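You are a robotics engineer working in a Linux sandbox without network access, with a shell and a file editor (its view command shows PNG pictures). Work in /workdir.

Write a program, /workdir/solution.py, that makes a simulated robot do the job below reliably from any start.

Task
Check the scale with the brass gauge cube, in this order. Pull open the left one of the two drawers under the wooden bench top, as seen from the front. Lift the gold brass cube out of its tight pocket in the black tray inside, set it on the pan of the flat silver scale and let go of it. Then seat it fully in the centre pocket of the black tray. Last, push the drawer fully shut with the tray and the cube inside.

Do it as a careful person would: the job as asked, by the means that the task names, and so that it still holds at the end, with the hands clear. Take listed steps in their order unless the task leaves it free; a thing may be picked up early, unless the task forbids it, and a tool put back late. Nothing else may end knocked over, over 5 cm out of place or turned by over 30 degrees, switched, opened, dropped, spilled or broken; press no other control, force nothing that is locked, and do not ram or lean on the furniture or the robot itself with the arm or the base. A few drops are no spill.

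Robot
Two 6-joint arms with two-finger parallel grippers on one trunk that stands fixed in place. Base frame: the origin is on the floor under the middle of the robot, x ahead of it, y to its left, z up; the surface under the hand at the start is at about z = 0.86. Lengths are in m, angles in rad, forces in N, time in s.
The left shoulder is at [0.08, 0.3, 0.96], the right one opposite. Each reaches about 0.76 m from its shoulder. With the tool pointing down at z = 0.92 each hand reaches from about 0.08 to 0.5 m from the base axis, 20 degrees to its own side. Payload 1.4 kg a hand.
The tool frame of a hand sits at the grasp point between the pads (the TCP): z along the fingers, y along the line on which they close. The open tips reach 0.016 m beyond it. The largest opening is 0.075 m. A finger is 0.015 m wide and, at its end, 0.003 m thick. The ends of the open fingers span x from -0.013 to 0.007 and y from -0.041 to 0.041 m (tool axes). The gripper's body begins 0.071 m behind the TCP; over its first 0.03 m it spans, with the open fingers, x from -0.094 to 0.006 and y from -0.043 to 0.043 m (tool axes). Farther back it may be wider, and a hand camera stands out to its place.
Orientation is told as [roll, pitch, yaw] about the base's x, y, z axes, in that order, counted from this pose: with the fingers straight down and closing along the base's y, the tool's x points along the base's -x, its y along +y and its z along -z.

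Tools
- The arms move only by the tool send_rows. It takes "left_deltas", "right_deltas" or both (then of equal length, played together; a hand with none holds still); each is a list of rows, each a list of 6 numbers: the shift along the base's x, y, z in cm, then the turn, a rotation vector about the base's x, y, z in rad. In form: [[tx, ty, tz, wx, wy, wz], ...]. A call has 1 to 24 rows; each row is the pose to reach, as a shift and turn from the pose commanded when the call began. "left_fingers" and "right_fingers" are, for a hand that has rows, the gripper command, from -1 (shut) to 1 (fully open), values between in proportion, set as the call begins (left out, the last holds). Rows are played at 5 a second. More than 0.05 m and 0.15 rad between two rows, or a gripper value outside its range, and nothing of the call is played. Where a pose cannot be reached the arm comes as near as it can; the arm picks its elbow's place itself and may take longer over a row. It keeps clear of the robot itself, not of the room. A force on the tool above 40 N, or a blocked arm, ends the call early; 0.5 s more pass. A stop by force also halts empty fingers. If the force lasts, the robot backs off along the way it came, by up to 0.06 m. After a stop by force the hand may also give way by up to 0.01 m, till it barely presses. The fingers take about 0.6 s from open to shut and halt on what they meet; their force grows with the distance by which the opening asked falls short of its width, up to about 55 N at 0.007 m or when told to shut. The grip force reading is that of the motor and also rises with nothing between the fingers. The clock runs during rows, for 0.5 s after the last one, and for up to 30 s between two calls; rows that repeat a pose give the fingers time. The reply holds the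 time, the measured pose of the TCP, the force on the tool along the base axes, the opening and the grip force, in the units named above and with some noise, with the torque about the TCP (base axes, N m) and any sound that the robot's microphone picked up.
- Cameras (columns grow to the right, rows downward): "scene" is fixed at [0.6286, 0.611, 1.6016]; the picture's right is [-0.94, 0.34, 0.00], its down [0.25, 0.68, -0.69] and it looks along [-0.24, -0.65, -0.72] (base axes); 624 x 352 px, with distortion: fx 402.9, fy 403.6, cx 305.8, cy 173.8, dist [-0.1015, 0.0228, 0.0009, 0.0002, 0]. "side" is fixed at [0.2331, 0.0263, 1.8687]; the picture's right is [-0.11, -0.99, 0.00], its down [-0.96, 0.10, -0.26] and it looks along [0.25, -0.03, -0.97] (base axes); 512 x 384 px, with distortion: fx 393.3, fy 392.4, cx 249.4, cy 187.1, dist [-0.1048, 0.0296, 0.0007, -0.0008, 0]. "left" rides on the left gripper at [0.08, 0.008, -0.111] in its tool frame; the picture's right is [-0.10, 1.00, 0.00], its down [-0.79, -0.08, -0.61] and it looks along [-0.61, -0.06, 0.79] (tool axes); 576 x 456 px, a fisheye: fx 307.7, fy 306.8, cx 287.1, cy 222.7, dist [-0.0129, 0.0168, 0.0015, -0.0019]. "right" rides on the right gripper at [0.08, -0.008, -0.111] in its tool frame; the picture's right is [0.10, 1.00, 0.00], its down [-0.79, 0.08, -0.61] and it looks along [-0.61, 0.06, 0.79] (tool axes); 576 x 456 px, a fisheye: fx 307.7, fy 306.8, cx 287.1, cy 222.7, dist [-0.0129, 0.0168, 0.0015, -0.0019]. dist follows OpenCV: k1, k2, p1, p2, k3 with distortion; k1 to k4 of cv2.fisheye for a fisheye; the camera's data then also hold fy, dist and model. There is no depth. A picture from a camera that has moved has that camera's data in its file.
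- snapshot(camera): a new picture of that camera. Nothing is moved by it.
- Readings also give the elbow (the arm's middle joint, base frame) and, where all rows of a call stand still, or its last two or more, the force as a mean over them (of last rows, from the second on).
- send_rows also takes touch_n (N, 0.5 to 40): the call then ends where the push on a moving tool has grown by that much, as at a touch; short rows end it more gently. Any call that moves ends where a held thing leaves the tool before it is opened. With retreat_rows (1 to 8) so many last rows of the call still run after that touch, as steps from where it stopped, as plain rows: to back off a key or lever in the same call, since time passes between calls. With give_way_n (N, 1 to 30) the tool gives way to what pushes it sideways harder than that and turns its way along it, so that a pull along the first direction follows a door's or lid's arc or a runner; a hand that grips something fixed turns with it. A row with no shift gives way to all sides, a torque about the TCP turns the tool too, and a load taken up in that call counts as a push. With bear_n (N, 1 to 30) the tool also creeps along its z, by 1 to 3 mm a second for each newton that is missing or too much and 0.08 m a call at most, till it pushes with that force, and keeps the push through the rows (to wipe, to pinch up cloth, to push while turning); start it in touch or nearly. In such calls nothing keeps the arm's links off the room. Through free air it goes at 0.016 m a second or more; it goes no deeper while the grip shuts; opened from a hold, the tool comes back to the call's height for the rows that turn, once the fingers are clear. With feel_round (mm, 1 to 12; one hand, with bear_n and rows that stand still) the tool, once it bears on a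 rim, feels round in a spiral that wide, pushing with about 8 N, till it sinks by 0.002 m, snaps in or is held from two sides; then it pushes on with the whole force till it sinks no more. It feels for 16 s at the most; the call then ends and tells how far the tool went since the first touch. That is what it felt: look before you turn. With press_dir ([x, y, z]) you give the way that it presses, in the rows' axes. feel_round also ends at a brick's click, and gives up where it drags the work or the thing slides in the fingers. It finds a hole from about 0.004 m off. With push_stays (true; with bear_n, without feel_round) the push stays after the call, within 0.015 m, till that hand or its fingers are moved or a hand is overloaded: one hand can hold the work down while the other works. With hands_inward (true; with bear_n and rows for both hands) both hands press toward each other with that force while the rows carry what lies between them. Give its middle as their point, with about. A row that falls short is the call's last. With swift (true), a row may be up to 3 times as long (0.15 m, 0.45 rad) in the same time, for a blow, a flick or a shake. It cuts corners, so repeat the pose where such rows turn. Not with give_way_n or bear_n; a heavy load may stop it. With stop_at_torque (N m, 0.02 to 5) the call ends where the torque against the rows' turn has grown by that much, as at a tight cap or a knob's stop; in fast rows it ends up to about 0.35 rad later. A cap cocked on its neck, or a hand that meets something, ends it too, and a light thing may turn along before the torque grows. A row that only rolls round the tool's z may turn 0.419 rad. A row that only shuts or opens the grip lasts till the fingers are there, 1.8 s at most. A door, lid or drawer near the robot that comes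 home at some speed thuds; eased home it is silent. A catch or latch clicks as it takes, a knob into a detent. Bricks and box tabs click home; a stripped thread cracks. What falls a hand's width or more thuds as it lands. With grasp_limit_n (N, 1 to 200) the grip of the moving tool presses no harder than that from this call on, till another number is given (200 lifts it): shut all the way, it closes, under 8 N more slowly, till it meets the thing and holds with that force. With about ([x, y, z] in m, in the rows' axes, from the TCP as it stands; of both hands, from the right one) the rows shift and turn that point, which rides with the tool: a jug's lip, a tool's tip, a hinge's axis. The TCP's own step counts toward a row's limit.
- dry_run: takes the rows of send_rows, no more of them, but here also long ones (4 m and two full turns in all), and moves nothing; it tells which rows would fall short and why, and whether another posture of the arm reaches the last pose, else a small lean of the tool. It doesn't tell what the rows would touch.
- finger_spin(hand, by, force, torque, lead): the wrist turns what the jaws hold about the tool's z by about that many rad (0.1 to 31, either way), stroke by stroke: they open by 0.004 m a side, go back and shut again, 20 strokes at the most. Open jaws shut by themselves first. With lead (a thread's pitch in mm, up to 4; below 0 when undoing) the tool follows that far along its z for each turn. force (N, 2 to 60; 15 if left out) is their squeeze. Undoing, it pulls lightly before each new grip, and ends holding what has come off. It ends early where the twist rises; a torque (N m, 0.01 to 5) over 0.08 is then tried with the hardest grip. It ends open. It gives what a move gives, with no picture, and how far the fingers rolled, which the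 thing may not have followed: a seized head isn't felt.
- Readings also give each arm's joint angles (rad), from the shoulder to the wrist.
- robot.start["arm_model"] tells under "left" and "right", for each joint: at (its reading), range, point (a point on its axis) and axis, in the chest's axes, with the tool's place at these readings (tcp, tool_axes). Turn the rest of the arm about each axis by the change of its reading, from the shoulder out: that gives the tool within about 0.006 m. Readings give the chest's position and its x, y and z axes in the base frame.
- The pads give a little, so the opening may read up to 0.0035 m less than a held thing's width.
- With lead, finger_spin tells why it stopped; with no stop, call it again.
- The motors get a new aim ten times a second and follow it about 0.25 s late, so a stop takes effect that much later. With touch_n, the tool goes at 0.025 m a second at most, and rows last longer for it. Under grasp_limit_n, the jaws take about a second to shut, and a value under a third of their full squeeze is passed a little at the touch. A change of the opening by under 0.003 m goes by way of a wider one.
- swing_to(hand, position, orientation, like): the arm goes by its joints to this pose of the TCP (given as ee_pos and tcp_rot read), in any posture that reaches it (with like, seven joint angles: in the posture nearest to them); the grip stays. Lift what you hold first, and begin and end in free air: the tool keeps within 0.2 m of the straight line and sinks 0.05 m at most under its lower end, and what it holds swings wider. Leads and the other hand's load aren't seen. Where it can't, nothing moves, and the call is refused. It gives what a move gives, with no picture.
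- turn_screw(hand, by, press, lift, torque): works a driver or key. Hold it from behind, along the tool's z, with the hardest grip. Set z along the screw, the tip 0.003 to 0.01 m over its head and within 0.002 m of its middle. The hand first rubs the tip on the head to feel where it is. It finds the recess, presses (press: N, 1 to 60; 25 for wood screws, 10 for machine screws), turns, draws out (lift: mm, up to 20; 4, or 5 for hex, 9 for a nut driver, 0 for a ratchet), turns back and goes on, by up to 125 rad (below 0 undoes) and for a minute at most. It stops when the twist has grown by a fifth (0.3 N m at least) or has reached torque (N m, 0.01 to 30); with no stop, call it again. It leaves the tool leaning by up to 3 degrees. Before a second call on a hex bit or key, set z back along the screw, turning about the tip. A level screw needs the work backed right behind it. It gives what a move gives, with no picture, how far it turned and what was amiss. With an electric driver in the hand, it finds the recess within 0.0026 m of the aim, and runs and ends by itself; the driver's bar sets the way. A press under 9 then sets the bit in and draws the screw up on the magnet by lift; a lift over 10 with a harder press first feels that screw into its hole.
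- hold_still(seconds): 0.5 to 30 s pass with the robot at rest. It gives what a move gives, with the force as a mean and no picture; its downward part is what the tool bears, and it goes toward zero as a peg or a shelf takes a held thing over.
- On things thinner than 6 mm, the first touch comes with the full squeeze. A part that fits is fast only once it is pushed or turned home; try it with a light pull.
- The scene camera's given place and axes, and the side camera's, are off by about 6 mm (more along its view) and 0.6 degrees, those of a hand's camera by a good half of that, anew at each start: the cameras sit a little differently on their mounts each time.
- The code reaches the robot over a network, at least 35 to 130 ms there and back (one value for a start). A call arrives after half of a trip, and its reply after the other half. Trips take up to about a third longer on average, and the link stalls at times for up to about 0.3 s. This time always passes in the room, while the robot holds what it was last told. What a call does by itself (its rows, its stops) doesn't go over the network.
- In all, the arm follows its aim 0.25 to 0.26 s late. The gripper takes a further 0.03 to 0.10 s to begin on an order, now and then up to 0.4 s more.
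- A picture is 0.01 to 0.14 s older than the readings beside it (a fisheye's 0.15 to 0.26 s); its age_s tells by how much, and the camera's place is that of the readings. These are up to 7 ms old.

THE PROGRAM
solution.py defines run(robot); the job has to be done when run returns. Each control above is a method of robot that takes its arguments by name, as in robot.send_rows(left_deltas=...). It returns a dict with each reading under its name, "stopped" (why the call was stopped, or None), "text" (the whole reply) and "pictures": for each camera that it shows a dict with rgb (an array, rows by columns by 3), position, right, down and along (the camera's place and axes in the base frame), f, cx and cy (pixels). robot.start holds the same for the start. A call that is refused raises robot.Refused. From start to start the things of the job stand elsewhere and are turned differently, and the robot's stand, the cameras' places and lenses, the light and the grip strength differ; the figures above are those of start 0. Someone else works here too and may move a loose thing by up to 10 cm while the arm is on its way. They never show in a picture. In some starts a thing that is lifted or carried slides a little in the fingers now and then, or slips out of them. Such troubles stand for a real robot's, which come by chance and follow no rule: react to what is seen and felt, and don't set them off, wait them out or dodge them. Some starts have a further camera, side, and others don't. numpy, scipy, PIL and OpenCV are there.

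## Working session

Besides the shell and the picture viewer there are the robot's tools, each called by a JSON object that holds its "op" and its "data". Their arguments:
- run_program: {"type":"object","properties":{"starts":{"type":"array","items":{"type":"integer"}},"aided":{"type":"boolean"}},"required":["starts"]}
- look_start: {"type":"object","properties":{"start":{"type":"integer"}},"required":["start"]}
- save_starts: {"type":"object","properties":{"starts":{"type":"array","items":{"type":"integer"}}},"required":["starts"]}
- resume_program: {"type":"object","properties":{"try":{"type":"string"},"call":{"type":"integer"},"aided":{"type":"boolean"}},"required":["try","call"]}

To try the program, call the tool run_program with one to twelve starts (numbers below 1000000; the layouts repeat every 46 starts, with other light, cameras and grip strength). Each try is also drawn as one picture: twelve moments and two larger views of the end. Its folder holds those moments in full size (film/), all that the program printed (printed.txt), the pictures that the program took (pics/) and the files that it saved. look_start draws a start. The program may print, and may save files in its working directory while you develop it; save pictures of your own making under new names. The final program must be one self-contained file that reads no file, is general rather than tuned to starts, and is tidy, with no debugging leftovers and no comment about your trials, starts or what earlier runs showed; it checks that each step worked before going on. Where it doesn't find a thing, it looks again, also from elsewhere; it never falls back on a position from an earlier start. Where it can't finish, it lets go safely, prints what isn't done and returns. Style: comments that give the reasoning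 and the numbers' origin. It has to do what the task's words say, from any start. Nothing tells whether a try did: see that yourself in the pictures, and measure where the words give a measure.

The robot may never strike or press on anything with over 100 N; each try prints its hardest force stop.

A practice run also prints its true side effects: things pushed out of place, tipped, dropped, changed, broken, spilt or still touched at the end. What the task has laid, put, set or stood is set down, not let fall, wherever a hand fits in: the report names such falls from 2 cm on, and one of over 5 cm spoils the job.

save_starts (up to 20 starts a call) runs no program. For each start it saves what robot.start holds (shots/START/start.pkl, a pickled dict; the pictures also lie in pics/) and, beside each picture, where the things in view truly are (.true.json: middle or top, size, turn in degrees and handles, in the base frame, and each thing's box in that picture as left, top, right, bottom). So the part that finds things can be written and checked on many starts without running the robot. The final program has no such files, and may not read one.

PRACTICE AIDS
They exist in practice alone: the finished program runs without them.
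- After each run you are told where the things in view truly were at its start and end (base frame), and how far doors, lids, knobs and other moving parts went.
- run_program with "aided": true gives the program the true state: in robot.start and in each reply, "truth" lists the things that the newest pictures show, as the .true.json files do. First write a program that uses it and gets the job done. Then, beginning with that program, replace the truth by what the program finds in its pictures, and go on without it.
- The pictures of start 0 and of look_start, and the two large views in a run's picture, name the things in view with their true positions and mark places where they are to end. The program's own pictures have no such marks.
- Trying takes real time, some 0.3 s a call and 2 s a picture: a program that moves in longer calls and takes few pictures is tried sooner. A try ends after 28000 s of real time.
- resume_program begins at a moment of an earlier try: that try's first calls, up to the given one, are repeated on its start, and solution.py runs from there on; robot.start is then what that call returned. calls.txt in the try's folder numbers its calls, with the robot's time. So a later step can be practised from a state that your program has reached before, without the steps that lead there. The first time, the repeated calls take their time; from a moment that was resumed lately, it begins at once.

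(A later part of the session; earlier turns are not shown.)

```bash
cd /workdir; ls; wc -l src/*.py; cat build.sh; cat src/10_geometry.py src/20_world.py
```

```text
build.sh
final.py
pics
runs
shots
solution.py
src
src_v1
src_v2
src_v3
start0
tools
   92 src/10_geometry.py
   28 src/20_world.py
  268 src/30_vision.py
   87 src/35_finding.py
   96 src/36_bench.py
   79 src/40_arm.py
  117 src/50_room.py
  270 src/60_motion.py
  105 src/70_plan.py
   92 src/72_transfer.py
  438 src/80_job.py
   18 src/90_run.py
 1690 total
cd /workdir; cat src/[0-9][0-9]_*.py > final.py; if [ "$1" = final ]; then cp final.py solution.py; else cat final.py tools/devlog.py > solution.py; fi; python3 -c "import solution"; python3 -m pyflakes final.py 2>/dev/null
import copy
import itertools
import time
from typing import NamedTuple

import cv2
import numpy as np
from scipy.spatial.transform import Rotation

# ---------------------------------------------------------------------------
# Poses
# ---------------------------------------------------------------------------

DEG = np.pi / 180
FORWARD, LEFTWARD, UP = np.eye(3)
TOOL_DOWN = np.diag([-1.0, 1.0, -1.0])  # the tool's axes at roll = pitch = yaw = 0


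def about(axis, angle):
    """Rotation matrices about axis 0, 1 or 2, for one angle or an array of them."""
    angle = np.asarray(angle, float)
    i, j = (axis + 1) % 3, (axis + 2) % 3
    R = np.zeros(angle.shape + (3, 3))
    R[..., axis, axis] = 1
    R[..., i, i] = R[..., j, j] = np.cos(angle)
    R[..., j, i] = np.sin(angle)
    R[..., i, j] = -np.sin(angle)
    return R


def turn(vector):
    return Rotation.from_rotvec(np.array(vector, float)).as_matrix()


def turn_vector(R):
    return Rotation.from_matrix(R).as_rotvec()


def unit(vectors):
    return vectors / np.maximum(np.linalg.norm(vectors, axis=-1, keepdims=True), 1e-12)


def wrapped(angle, period=2 * np.pi):
    return (angle + period / 2) % period - period / 2


class Pose(NamedTuple):
    """A frame: its origin p, and its axes as the columns of R."""
    p: np.ndarray
    R: np.ndarray

    def place(self, points):
        return np.asarray(points, float) @ self.R.T + self.p

    def local(self, points):
        return (np.asarray(points, float) - self.p) @ self.R

    def __matmul__(self, other):
        return Pose(self.place(other.p), self.R @ other.R)

    def inverse(self):
        return Pose(-self.p @ self.R, self.R.T)

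    def shifted(self, by):
        return Pose(self.p + by, self.R)

    @property
    def yaw(self):
        return np.arctan2(self.R[1, 0] - self.R[0, 1], self.R[0, 0] + self.R[1, 1])


def upright(p, yaw=0.0):
    return Pose(np.array(p, float), about(2, yaw))


ORIGIN = upright((0, 0, 0))


def pivoted(point, R):
    """The motion that turns by R about this point."""
    return Pose(point - R @ point, R)


def pointing(yaw, tilt):
    """Tool axes with the fingers tilted from straight down toward the heading yaw.
    The jaws close level, and the hand's camera hangs on the side opposite the heading."""
    return about(2, yaw) @ about(1, -np.asarray(tilt)) @ TOOL_DOWN


def corners(low, high):
    return np.array(list(itertools.product(*zip(low, high))), float)


# ---------------------------------------------------------------------------
# Sizes of the things (m).  Where they stand is always found in the pictures.
# ---------------------------------------------------------------------------

# The bench's frame lies on the floor under the middle of the shut left handle:
# x runs into the bench, y to the left as seen from the front.
BENCH_TOP, SLAB_BOTTOM = 0.86, 0.825
BENCH_EDGE = -0.016                     # the top overhangs the handle by this much
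BENCH_LEFT_END = 0.446
HANDLE_HEIGHT, HANDLE_LENGTH = 0.758, 0.128
PANEL_FRONT, PANEL_BACK = 0.037, 0.055  # the two faces of the drawer's front panel
PANEL_BOTTOM, PANEL_TOP = 0.70, 0.815
RAIL_FRONT, RAIL_BOTTOM = 0.067, 0.68   # the frame's rail under the drawers
DRAWER_HALF_WIDTH = 0.33                # to the inner faces of its side walls
DRAWER_FLOOR, WALL_TOP = 0.707, 0.795
DRAWER_TRAVEL = 0.445

CUBE, CUBE_ROUNDING = 0.025, 0.001
CUBE_DARK_RIM = 0.0003                  # so much of its rounded edges does not show as gold
# The tray's frame lies in the middle of its top face; it has 3 x 3 pockets.
TRAY_SIDE, TRAY_THICKNESS = 0.136, 0.011
POCKET_PITCH, POCKET_SIDE, POCKET_DEPTH = 0.042, 0.028, 0.003
TRAY_TOP = DRAWER_FLOOR + TRAY_THICKNESS
# The scale's frame lies in the middle of its top face, with x away from the display.
SCALE_SIZE, SCALE_TOP, SCALE_PLATE = (0.22, 0.17), 0.878, 0.004
PAN_MIDDLE, PAN_SIZE = np.array([0.018, 0.0, 0.0]), np.array([0.146, 0.14])
```

```bash
cd /workdir; cat src/30_vision.py src/35_finding.py src/36_bench.py
```

```text
# ---------------------------------------------------------------------------
# Pictures
# ---------------------------------------------------------------------------

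# The corners of one finger in the tool's frame, with y counted from its pad.
FINGER = np.array([[0.007, 0, 0.016], [-0.013, 0, 0.016], [0.007, 0.003, 0.016],
                   [-0.013, 0.003, 0.016], [0.007, 0.022, -0.045], [-0.032, 0, -0.014],
                   [0.007, 0, -0.058], [0.007, 0.022, -0.058], [-0.09, 0, -0.038],
                   [-0.09, 0.022, -0.038]])


class View:
    """One picture, with the place of its camera and of the tool that carries that.  These
    start out as the robot reckons them; for a fixed camera the base stands for the tool."""

    def __init__(self, picture, tool=ORIGIN, gap=None):
        self.tool = tool
        self.eye = np.array(picture["position"], float)
        self.axes = np.array([picture[name] for name in ("right", "down", "along")], float)
        self.focal = np.array([picture["f"], picture.get("fy", picture["f"])])
        self.middle = np.array([picture["cx"], picture["cy"]])
        self.dist = np.r_[picture.get("dist", []), np.zeros(5)][:5]
        self.fisheye = picture.get("model") == "fisheye"
        self.rgb = cv2.GaussianBlur(picture["rgb"].astype(np.float32), (0, 0), 0.6)
        red, green, blue = np.moveaxis(self.rgb, -1, 0)
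        grey = (red + green + blue) / 3
        # Shadows scale a picture, so edges are weighed by ratios: the log of the
        # brightness, and the share of red over blue (high for wood, highest for brass).
        self.light = np.log(grey + 8)
        self.warmth = (red - blue) / (red + blue + 16)
        self.wood = np.log(np.maximum(red - blue, 0) + 25)
        self.free = np.pad(np.ones((grey.shape[0] - 6, grey.shape[1] - 6), np.float32), 3)
        if self.fisheye:  # the lens leaves the picture's corners black
            rows, columns = np.indices(grey.shape)
            self.free[np.hypot(columns - self.middle[0], rows - self.middle[1]) > 315] = 0
        self.whole = self.free.copy()
        if gap is not None:
            for side in (1, -1):
                self.hide(tool.place((FINGER + [0, gap / 2, 0]) * [1, side, 1]))
            self.hide(tool.place(corners((-0.094, -0.06, -0.11), (0.007, 0.06, -0.055))))

    def refer_to(self, frame):
        """From now on, tell this view in another frame (which is given in the present one)."""
        self.eye, self.axes = frame.local(self.eye), self.axes @ frame.R
        self.tool = frame.inverse() @ self.tool

    def project(self, points):
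        x, y, z = np.moveaxis((np.asarray(points, float) - self.eye) @ self.axes.T, -1, 0)
        k = self.dist
        if self.fisheye:
            radius = np.maximum(np.hypot(x, y), 1e-9)
            angle = np.arctan2(radius, z)
            s = angle * (1 + np.polyval([k[3], k[2], k[1], k[0], 0], angle ** 2)) / radius
            flat, ahead = np.stack([x * s, y * s], -1), angle < 1.7
        else:
            x, y = x / np.maximum(z, 1e-3), y / np.maximum(z, 1e-3)
            r2 = x * x + y * y
            s = 1 + np.polyval([k[4], k[1], k[0], 0], r2)
            flat = np.stack([x * s + 2 * k[2] * x * y + k[3] * (r2 + 2 * x * x),
                             y * s + 2 * k[3] * x * y + k[2] * (r2 + 2 * y * y)], -1)
            ahead = (z > 0.01) & (r2 < 2.5)
        return np.where(ahead[..., None], flat * self.focal + self.middle, -1000.0)

    def ray(self, pixel):
        K = np.array([[self.focal[0], 0, self.middle[0]], [0, self.focal[1], self.middle[1]],
                      [0, 0, 1]])
        pixel = np.array(pixel, float).reshape(1, 1, 2)
        flat = (cv2.fisheye.undistortPoints(pixel, K, self.dist[:4]) if self.fisheye
                else cv2.undistortPoints(pixel, K, self.dist))
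        return unit(np.r_[flat.ravel(), 1] @ self.axes)

    def hide(self, solid, rim=6):
        """Mark what lies behind a convex solid as unusable; the rim (px) allows for
        the camera's seat on its mount."""
        mix = np.linspace(0, 1, 6)[:, None, None, None]  # a fisheye bends the edges
        pixels = self.project(mix * solid + (1 - mix) * solid[:, None]).reshape(-1, 2)
        hull = cv2.convexHull(pixels[pixels[:, 0] > -1000].round().astype(np.int32))
        cv2.fillConvexPoly(self.free, hull, 0)
        cv2.polylines(self.free, [hull], True, 0, 2 * rim + 1)


def sample(image, pixels):
    """The image's values at an array of (column, row) pairs; zero outside it."""
    grid = np.asarray(pixels, np.float32).reshape(len(pixels), -1, 2)
    values = cv2.remap(image, grid, None, cv2.INTER_LINEAR)
    return values.reshape(pixels.shape[:-1] + image.shape[2:])


def find_rectangle(view, image, step, size, guess, span, yaws, cell=0.002):
    """Search the level plane through guess for a rectangle that is lower in image than its
    surroundings, by about step.  Gives its pose and the share of its outline that shows."""
    half = np.round(np.array(size) / 2 / cell).astype(int)
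    strip, count = 4, int(span / cell)
    x, y = [np.arange(-n, n + 1) * cell for n in half + count + strip]
    grid = np.stack(np.broadcast_arrays(x[:, None], y, 0.0), -1)
    best = (guess, 0.0)
    for yaw in yaws:
        frame = upright(guess.p, guess.yaw + yaw)
        pixels = view.project(frame.place(grid))
        values, free = sample(image, pixels), sample(view.free, pixels)
        score = 0
        for axis, side in itertools.product((0, 1), (1, -1)):
            out, back = (np.roll(values, -s * side * strip // 2, axis) for s in (1, -1))
            rise = np.clip((out - back) / step, -0.5, 1)
            rise *= np.roll(free, strip // 2, axis) * np.roll(free, -strip // 2, axis)
            length = 2 * half[1 - axis] + 1
            along = cv2.blur(rise, (length, 3) if axis == 0 else (3, length))
            score = score + np.roll(along, -side * half[axis], axis) / 4
        inner = tuple(slice(n + strip, -n - strip) for n in half)
        at = np.unravel_index(np.argmax(score[inner]), score[inner].shape)
        if score[inner][at] > best[1]:
            best = (Pose(frame.place(grid[inner][at]), frame.R), float(score[inner][at]))
    return best


def edge(start, end, rising, step, count, layer=0):
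    """Rows of (point, direction, the way in which the image rises across it, usual rise,
    layer of the image in which it shows)."""
    start, end = np.array(start, float), np.array(end, float)
    points = start + (np.arange(count)[:, None] + 0.5) / count * (end - start)
    return np.c_[points, np.tile(np.r_[unit(end - start), rising, step, layer], (count, 1))]


def edge_profiles(view, image, usable, edges, pose, reach):
    """For each edge point in view: how clear an edge (0 to 1) lies at each half pixel across
    it, out to reach, and how many pixels it moves across by a shift and a turn of the model."""
    points, usual, layers = edges[:, :3], edges[:, 9:10], edges[:, 10].astype(int)
    pixels = view.project(pose.place(points))
    jacobian = 1e4 * (view.project(pose.place(points[:, None] + 1e-4 * np.eye(3))) - pixels[:, None])
    along, rising = (np.einsum("nk,nkp->np", edges[:, k:k + 3], jacobian) for k in (3, 6))
    along = unit(along)
    across = unit(rising - along * np.sum(rising * along, -1, keepdims=True))
    line = pixels[:, None] + np.arange(-reach - 1, reach + 1.01, 0.5)[:, None] * across[:, None]
    profile = sample(image, line + along[:, None]) + sample(image, line - along[:, None])
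    profile = np.atleast_3d(profile)[np.arange(len(edges)), :, layers]
    free = sample(usable, line) > 0.99
    rise = np.maximum(profile[:, 4:] - profile[:, :-4], 0) * free[:, 4:] * free[:, :-4] / 2
    seen, slopes = free[:, 2 * reach + 2], np.einsum("nkp,np->nk", jacobian, across)
    # The ratio keeps a harsh edge from outweighing faint ones, and leaves each peak in place.
    return np.float32(rise / (rise + usual / 2))[seen], np.c_[slopes, np.cross(points, slopes)][seen]


def fit_edges(view, image, edges_from, guess, shift, lean, reach, usable=None):
    """Move a model from guess until its edges lie on the picture's.  shift and lean say how
    far off the guess may be, per axis of the model, and reach how far that is in pixels.
    A swarm of poses is scattered ever less widely over ever less blurred edges, and the best
    are kept.  Gives the pose and its support, the share of its edge points that show."""
    spread = np.r_[np.broadcast_to(shift, 3), np.broadcast_to(lean, 3)]
    random, swarm = np.random.default_rng(0), np.zeros((40, 6))
    for blur in np.geomspace(reach / 4, 0.15, 18):
        change = swarm[0]
        pose = guess @ Pose(change[:3], turn(change[3:]))
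        clear, slopes = edge_profiles(view, image, view.free if usable is None else usable,
                                      edges_from(pose.local(view.eye)), pose, reach)
        if len(clear) < 15:
            return guess, 0.0
        width = 2 * int(blur) + 1
        table = cv2.blur(cv2.dilate(clear, np.ones((1, width))), (width, 1))
        scatter = np.linalg.inv(slopes.T @ slopes / len(slopes) / blur ** 2 + np.diag(spread ** -2.0))
        steps = random.multivariate_normal(np.zeros(6), scatter, (20, 40))
        swarm = (swarm + steps * np.linspace(0, 1.5, 20)[:, None, None]).reshape(-1, 6)
        columns = 2 * ((swarm - change) @ slopes.T + reach)
        scores = sample(table, np.stack(np.broadcast_arrays(columns, np.arange(len(clear))), -1)).mean(1)
        swarm = swarm[np.argsort(0.002 * np.sum((swarm / spread) ** 2, 1) - scores)[:40]]
    change = swarm.mean(0)
    return guess @ Pose(change[:3], turn(change[3:])), float(np.mean(clear[:, 2 * reach] > 0.4))


def slide_edges(view, image, edges, shifts, yaws=(0.0,), width=0.002, pivot=None):
    """Try a model at each shift, and at each yaw about pivot or the tool.  Gives the pose at which
    its edges show best, and how well, from 0 to 1; edges mostly out of view count for less."""
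    best = (ORIGIN, 0.0)
    for yaw in yaws:
        frame = pivoted(view.tool.p if pivot is None else pivot, about(2, yaw))
        points = edges[:, :3] + shifts[:, None]
        high, low = (view.project(frame.place(points + sign * width * edges[:, 6:9]))
                     for sign in (1, -1))
        seen = sample(view.free, high) * sample(view.free, low)
        rise = np.tanh((sample(image, high) - sample(image, low)) / edges[:, 9])
        scores = np.sum(rise * seen, 1) / np.maximum(seen.sum(1), len(edges) / 3)
        if scores.max() > best[1]:
            best = (frame @ upright(shifts[np.argmax(scores)]), float(scores.max()))
    return best


SIDES = [(np.array([x, y, 0.0]), np.array([-y, x, 0.0]))
         for x, y in ((1, 0), (0, 1), (-1, 0), (0, -1))]  # (outward, along) of a square


def tray_outline(eye):
    """The dark tray against the lighter floor.  Its sides and its pockets' walls are darker
    still, so each that faces the eye, and is at least a pixel wide, gives two edges."""
    edges, half = [], TRAY_SIDE / 2
    for out, along in SIDES:
        edges.append(edge(out * half - along * half, out * half + along * half,
                          -out if eye @ out > half else out, 0.15, 20))
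        walls = [(out * half, half, TRAY_THICKNESS, 0, 20)] + [
            (POCKET_PITCH * np.array([row, column, 0]) - out * POCKET_SIDE / 2,
             POCKET_SIDE * 0.45, POCKET_DEPTH, 1, 4) for row in (-1, 0, 1) for column in (-1, 0, 1)]
        for top, reach, height, with_rim, count in walls:
            if height * (eye - top) @ out / np.sum((eye - top) ** 2) > with_rim / 300:
                edges += [edge(middle - along * reach, middle + along * reach, rising, 0.15, count)
                          for middle, rising in ((top - height * UP, out), (top, -out))[:1 + with_rim]]
    return np.vstack(edges)


def scale_outline(eye):
    """The grey plate against the wood, without its rounded corners."""
    edges, half = [], np.r_[np.array(SCALE_SIZE) / 2, 0]
    for out, along in SIDES:
        middle = out * half - UP * SCALE_PLATE * (eye @ out > abs(out @ half))
        reach = along * (abs(along @ half) - 0.02)
        edges.append(edge(middle - reach, middle + reach, out, 0.05, 24))
    return np.vstack(edges)


def gold_patches(view):
    """Middles and areas (px) of the patches that have the colour of brass: both red and
    green far above blue.  On this measure wood stays under 0.22 and brass is over 0.35."""
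    red, green, blue = np.moveaxis(view.rgb, -1, 0)
    gold = (np.minimum(red, 1.1 * green) - blue) / (red + blue + 16) * (red > 0.97 * green)
    count, labels, stats, _ = cv2.connectedComponentsWithStats((gold > 0.27).astype(np.uint8))
    patches = []
    for label in np.flatnonzero(stats[1:, cv2.CC_STAT_AREA] >= 12) + 1:
        # A glint bleaches part of a face, so take the patch's convex hull.
        hull = cv2.convexHull(cv2.findNonZero((labels == label).astype(np.uint8)))
        moments = cv2.moments(hull)
        if moments["m00"] > 0:
            patches.append((np.array([moments["m10"], moments["m01"]]) / moments["m00"],
                            moments["m00"] + cv2.arcLength(hull, True) / 2))
    return patches


def fit_cube(view, guess, shift, lean):
    """Fit the cube's outline, and the creases between its faces, to the picture."""
    red, green, blue = np.moveaxis(view.rgb, -1, 0)
    radius = np.linalg.norm(view.project(guess.p + CUBE * view.axes[0]) - view.project(guess.p))
    angles = np.linspace(0, 2 * np.pi, 60)
    ring = view.project(guess.p) + 1.1 * radius * np.c_[np.cos(angles), np.sin(angles)]
    # Linear in the colours, so that blur does not shift its edges, and at most zero on the
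    # background.  A face that mirrors a lamp turns white, and counts by its brightness.
    warmth = max(np.percentile(sample(view.warmth, ring), 85), 0.1)
    gold = np.maximum(red - blue - warmth * (red + blue),
                      0.6 * (green - 1.6 * np.percentile(sample(green, ring), 80)))
    normals = np.vstack([np.eye(3), -np.eye(3)])
    top = np.argmax(normals @ guess.R[2])

    def cube_edges(eye):
        facing = np.sum(unit(eye - normals * CUBE / 2) * normals, 1)
        edges = []
        for a, b in itertools.permutations(range(6), 2):
            along, out = np.cross(normals[a], normals[b]), normals[a] + normals[b]
            if facing[a] < 0 or not along.any():
                continue
            axis, half = out * (CUBE / 2 - CUBE_ROUNDING - CUBE_DARK_RIM), along * CUBE * 0.42
            if facing[b] < 0:
                sideways = unit(np.cross(eye - axis, along))
                middle = axis + CUBE_ROUNDING * sideways * np.sign(sideways @ out)
                edges.append(edge(middle - half, middle + half, -out, 12, 8))
            elif a == top and min(facing[a], facing[b]) > 0.2:
                # The lamps glint along the top's rounded edges, above the duller sides.
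                middle = out * (CUBE / 2 - CUBE_DARK_RIM)
                edges.append(edge(middle - half, middle + half, normals[a] - normals[b], 30, 8, 1))
        return np.vstack(edges)

    return fit_edges(view, np.dstack([gold, green]), cube_edges, guess, shift, lean,
                     int(0.4 * radius) + 3, view.whole)


# ---------------------------------------------------------------------------
# Finding the things.  Poses go in and come out in the frame that the view is told in.
# ---------------------------------------------------------------------------

def find_flat(view, image, step, size, outline, guess, span):
    """Fit a flat thing that lies at guess, or within span of it; None if it does not show."""
    starts = [guess]
    if span:
        starts.append(find_rectangle(view, image, step, size, guess, span,
                                     np.arange(-40, 46, 10) * DEG, max(size) / 70)[0])
    # A hand's camera is up to some centimetres and degrees off its reckoned pose.
    reach = int(np.clip(0.025 * view.focal[0] / np.linalg.norm(guess.p - view.eye), 8, 48))
    pose, support = max((fit_edges(view, image, outline, start, 0.015 if span else 0.008, 3 * DEG, reach)
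                         for start in starts), key=lambda fit: fit[1])
    return pose if support > 0.6 else None


def find_tray(view, guess, span):
    return find_flat(view, view.light, 0.25, (TRAY_SIDE, TRAY_SIDE), tray_outline, guess, span)


def find_scale(view, guess, span):
    return find_flat(view, view.warmth, 0.12, SCALE_SIZE, scale_outline, guess, span)


def find_cube(view, guess, span, lean, yaws=(0,)):
    """Look for the cube within span of guess, and turned from it by about lean, per axis,
    around one of yaws (degrees).  Its range comes from its apparent size, to about 2 %."""
    best, up = (None, 0.6), guess.R[:, 2]
    for pixel, area in gold_patches(view):
        ray = view.ray(pixel)
        way = up if ray @ up < -0.3 else ray  # a flat view cannot be ranged by the height
        reach = (guess.p - view.eye) @ way / (ray @ way)
        middle = view.eye + reach * ray
        face = (view.focal[0] * CUBE / reach) ** 2
        if reach < 0 or np.linalg.norm(middle - guess.p) > span or not 0.15 < area / face < 3:
            continue
        for yaw in yaws:
            fit = fit_cube(view, Pose(middle, guess.R @ about(2, yaw * DEG)), 0.06 * reach, lean)
            best = max(best, fit, key=lambda fit: fit[1])
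    return best[0]


def squared(pose, like):
    """The one of a square thing's four poses that is turned least from like."""
    quarters = np.round((like.inverse() @ pose).yaw / (np.pi / 2))
    return Pose(pose.p, pose.R @ about(2, -quarters * np.pi / 2))


# Finding the bench.  Each of these refers the view to the bench's frame, as far as it can.

SHIFTS = np.arange(-0.04, 0.041, 0.002)[:, None]


def register_level(view, seen, height):
    """By a thing that was seen with this pose, but is known to lie level at this height."""
    level = pivoted(view.tool.p, seen.R @ about(2, -seen.yaw))
    view.refer_to(level @ upright((level.local(seen.p)[2] - height) * UP))


def register_top(view):
    """By the front edge of the wooden top."""
    height = SLAB_BOTTOM if view.eye[0] < BENCH_EDGE else BENCH_TOP
    slab = edge((BENCH_EDGE, -0.4, height), (BENCH_EDGE, 0.4, height), (1, 0, 1), 0.08, 80)
    pose, score = slide_edges(view, view.warmth, slab, SHIFTS * FORWARD,
                              np.arange(-5, 5.1, 0.5) * DEG)
    if score > 0.2:
        view.refer_to(pose)


def register_drawer(view, openings):
    """By the open drawer's walls.  Gives the opening, looked for near each of those given."""
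    # The walls' tops are lighter than their inner faces, and so is the floor.
    front, walls = PANEL_BACK - min(openings) + 0.03, []
    for side in (1, -1):
        y = side * DRAWER_HALF_WIDTH
        walls += [edge((front, y, WALL_TOP), (-0.04, y, WALL_TOP), (0, side, 0), 0.1, 30),
                  edge((front, y, DRAWER_FLOOR), (-0.04, y, DRAWER_FLOOR), (0, -side, 0), 0.1, 30)]
    pose, score = slide_edges(view, view.light, np.vstack(walls), SHIFTS * LEFTWARD)
    if score > 0.4:
        view.refer_to(pose)
    panel = edge((PANEL_BACK, -0.3, PANEL_TOP), (PANEL_BACK, 0.3, PANEL_TOP), -FORWARD, 0.1, 60)
    shifts = np.vstack([SHIFTS - opening for opening in openings]) * FORWARD
    pose, score = slide_edges(view, view.light, panel, shifts, width=0.0015)
    return min(-pose.p[0], DRAWER_TRAVEL) if score > 0.4 else openings[0]


def register_roughly(view):
    """By the longest edge of wood that faces the robot, for a view told in the base frame.
    Gives the bench's frame, whose origin is not yet at the handle; or None."""
    tool = view.tool
    slab = edge((BENCH_EDGE, -0.7, 0.843), (BENCH_EDGE, 0.7, 0.843), (1, 0, 0.5), 0.25, 70)
    bench, score = slide_edges(view, view.wood, slab, np.arange(0.25, 0.95, 0.01)[:, None] * FORWARD,
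                               np.arange(-80, 81, 2) * DEG, 0.02, ORIGIN.p)
    if score < 0.3:
        return None
    view.refer_to(bench)
    register_top(view)
    return tool @ view.tool.inverse()


def register_left_end(view):
    """By the front of the top and that front's left end.  Tells whether they show."""
    view.refer_to(upright(view.eye * LEFTWARD))
    slab = edge((BENCH_EDGE, -0.6, SLAB_BOTTOM), (BENCH_EDGE, 0.6, SLAB_BOTTOM), UP, 0.08, 60)
    bench, score = slide_edges(view, view.warmth, slab, 3 * SHIFTS * UP,
                               np.arange(-12, 12.1, 1) * DEG, 0.008)
    along = np.arange(-1, 1, 0.005)
    pixels = view.project(bench.place(along[:, None] * LEFTWARD + [BENCH_EDGE, 0, 0.845]))
    votes = np.sign(sample(view.warmth, pixels) - 0.08) * sample(view.free, pixels)
    end = np.argmax(np.cumsum(votes))  # the split with most wood on its right and least on its left
    view.refer_to(bench @ upright((0, along[end] - BENCH_LEFT_END, 0)))
    return score > 0.4 and votes[max(end - 40, 0):end].sum() > 25 and votes[end + 1:end + 13].sum() < -8


def front_edges(eye):
    """The long edges of the bench's front, seen from near the handle: the wooden top's
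    face and underside, and the lower end of the dark grey below them."""
    def slope(x, z):
        return (z - eye[2]) / (x - eye[0])

    lowest = min((PANEL_FRONT, PANEL_BOTTOM), (RAIL_FRONT, RAIL_BOTTOM), key=lambda e: slope(*e))
    lines = [(BENCH_EDGE, SLAB_BOTTOM, UP), (*lowest, -UP)]
    if eye[2] < BENCH_TOP:
        lines.append((BENCH_EDGE, BENCH_TOP, -UP))
    if slope(PANEL_FRONT, PANEL_TOP) < slope(BENCH_EDGE, SLAB_BOTTOM):
        lines.append((PANEL_FRONT, PANEL_TOP, UP))
    return np.vstack([edge((x, -0.2, z), (x, 0.2, z), rising, 0.25, 50) for x, z, rising in lines])


def register_front(view):
    """By the edges of the shut drawer's front, from near by.  Tells whether they show."""
    bright = np.percentile(view.light, 80)
    image = view.wood + np.minimum(view.light, bright)
    not_grey = np.float32((view.light > bright - 0.3) | (view.warmth > 0.08))
    panel = np.array(list(itertools.product([PANEL_FRONT], np.linspace(-0.2, 0.2, 21),
                                            (0.7, 0.715, 0.73, 0.78))))

    def on_grey(points):
        """The shelf and the floor below have long edges too; this tells the panel from them."""
        pixels = view.project(points)
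        return np.mean(sample(not_grey * view.free, pixels), -1) < 0.06

    shifts = np.array(list(itertools.product(np.arange(-0.05, 0.1, 0.004), [0],
                                             np.arange(-0.06, 0.061, 0.003))))
    shifts = shifts[on_grey(panel + shifts[:, None])]
    if not len(shifts):
        return False
    rough, _ = slide_edges(view, image, front_edges(view.eye), shifts, np.arange(-6, 7, 3) * DEG, 0.003)
    middle = upright(HANDLE_HEIGHT * UP)

    def edges_from(eye):
        return front_edges(eye + middle.p) - np.r_[middle.p, np.zeros(8)]

    fits = [fit_edges(view, image, edges_from, start @ middle, (0.02, 0.001, 0.02), 3 * DEG, 48)
            for start in (ORIGIN, rough)]
    pose, support = max(((pose @ middle.inverse(), support * on_grey(pose.place(panel - middle.p)))
                         for pose, support in fits), key=lambda fit: fit[1])
    view.refer_to(pose)
    return support > 0.5


def register_handle(view, span):
    """By the handle, looked for up to span along the front.  Tells whether it shows.
    The chrome's glints and dark streaks stand out from the plain panel around it."""
    busy = abs(view.light - cv2.GaussianBlur(view.light, (0, 0), 2))
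    busy = cv2.GaussianBlur(np.minimum(busy, 0.1), (0, 0), 2)
    half = HANDLE_LENGTH / 2
    bow = np.vstack([np.linspace((0, -half, 0), (0, half, 0), 24),
                     *(np.linspace((0, y, 0), (PANEL_FRONT, y, 0), 6) for y in (-half, half))])
    beside = np.vstack([np.linspace((0, y + 0.015 * np.sign(y), 0), (0, 2 * y, 0), 12)
                        for y in (-half, half)])
    shifts = np.array(list(itertools.product([0], np.arange(-span, span, 0.003), SHIFTS[:, 0] / 2)))
    means = []
    for points in (bow, beside):
        pixels = view.project(points + shifts[:, None] + HANDLE_HEIGHT * UP)
        free = sample(view.free, pixels)
        means.append(np.sum(sample(busy, pixels) * free, 1) / np.maximum(free.sum(1), 0.8 * len(points)))
    best = np.argmax(means[0] - means[1])
    view.refer_to(upright(shifts[best]))
    return means[0][best] - means[1][best] > 0.02
```

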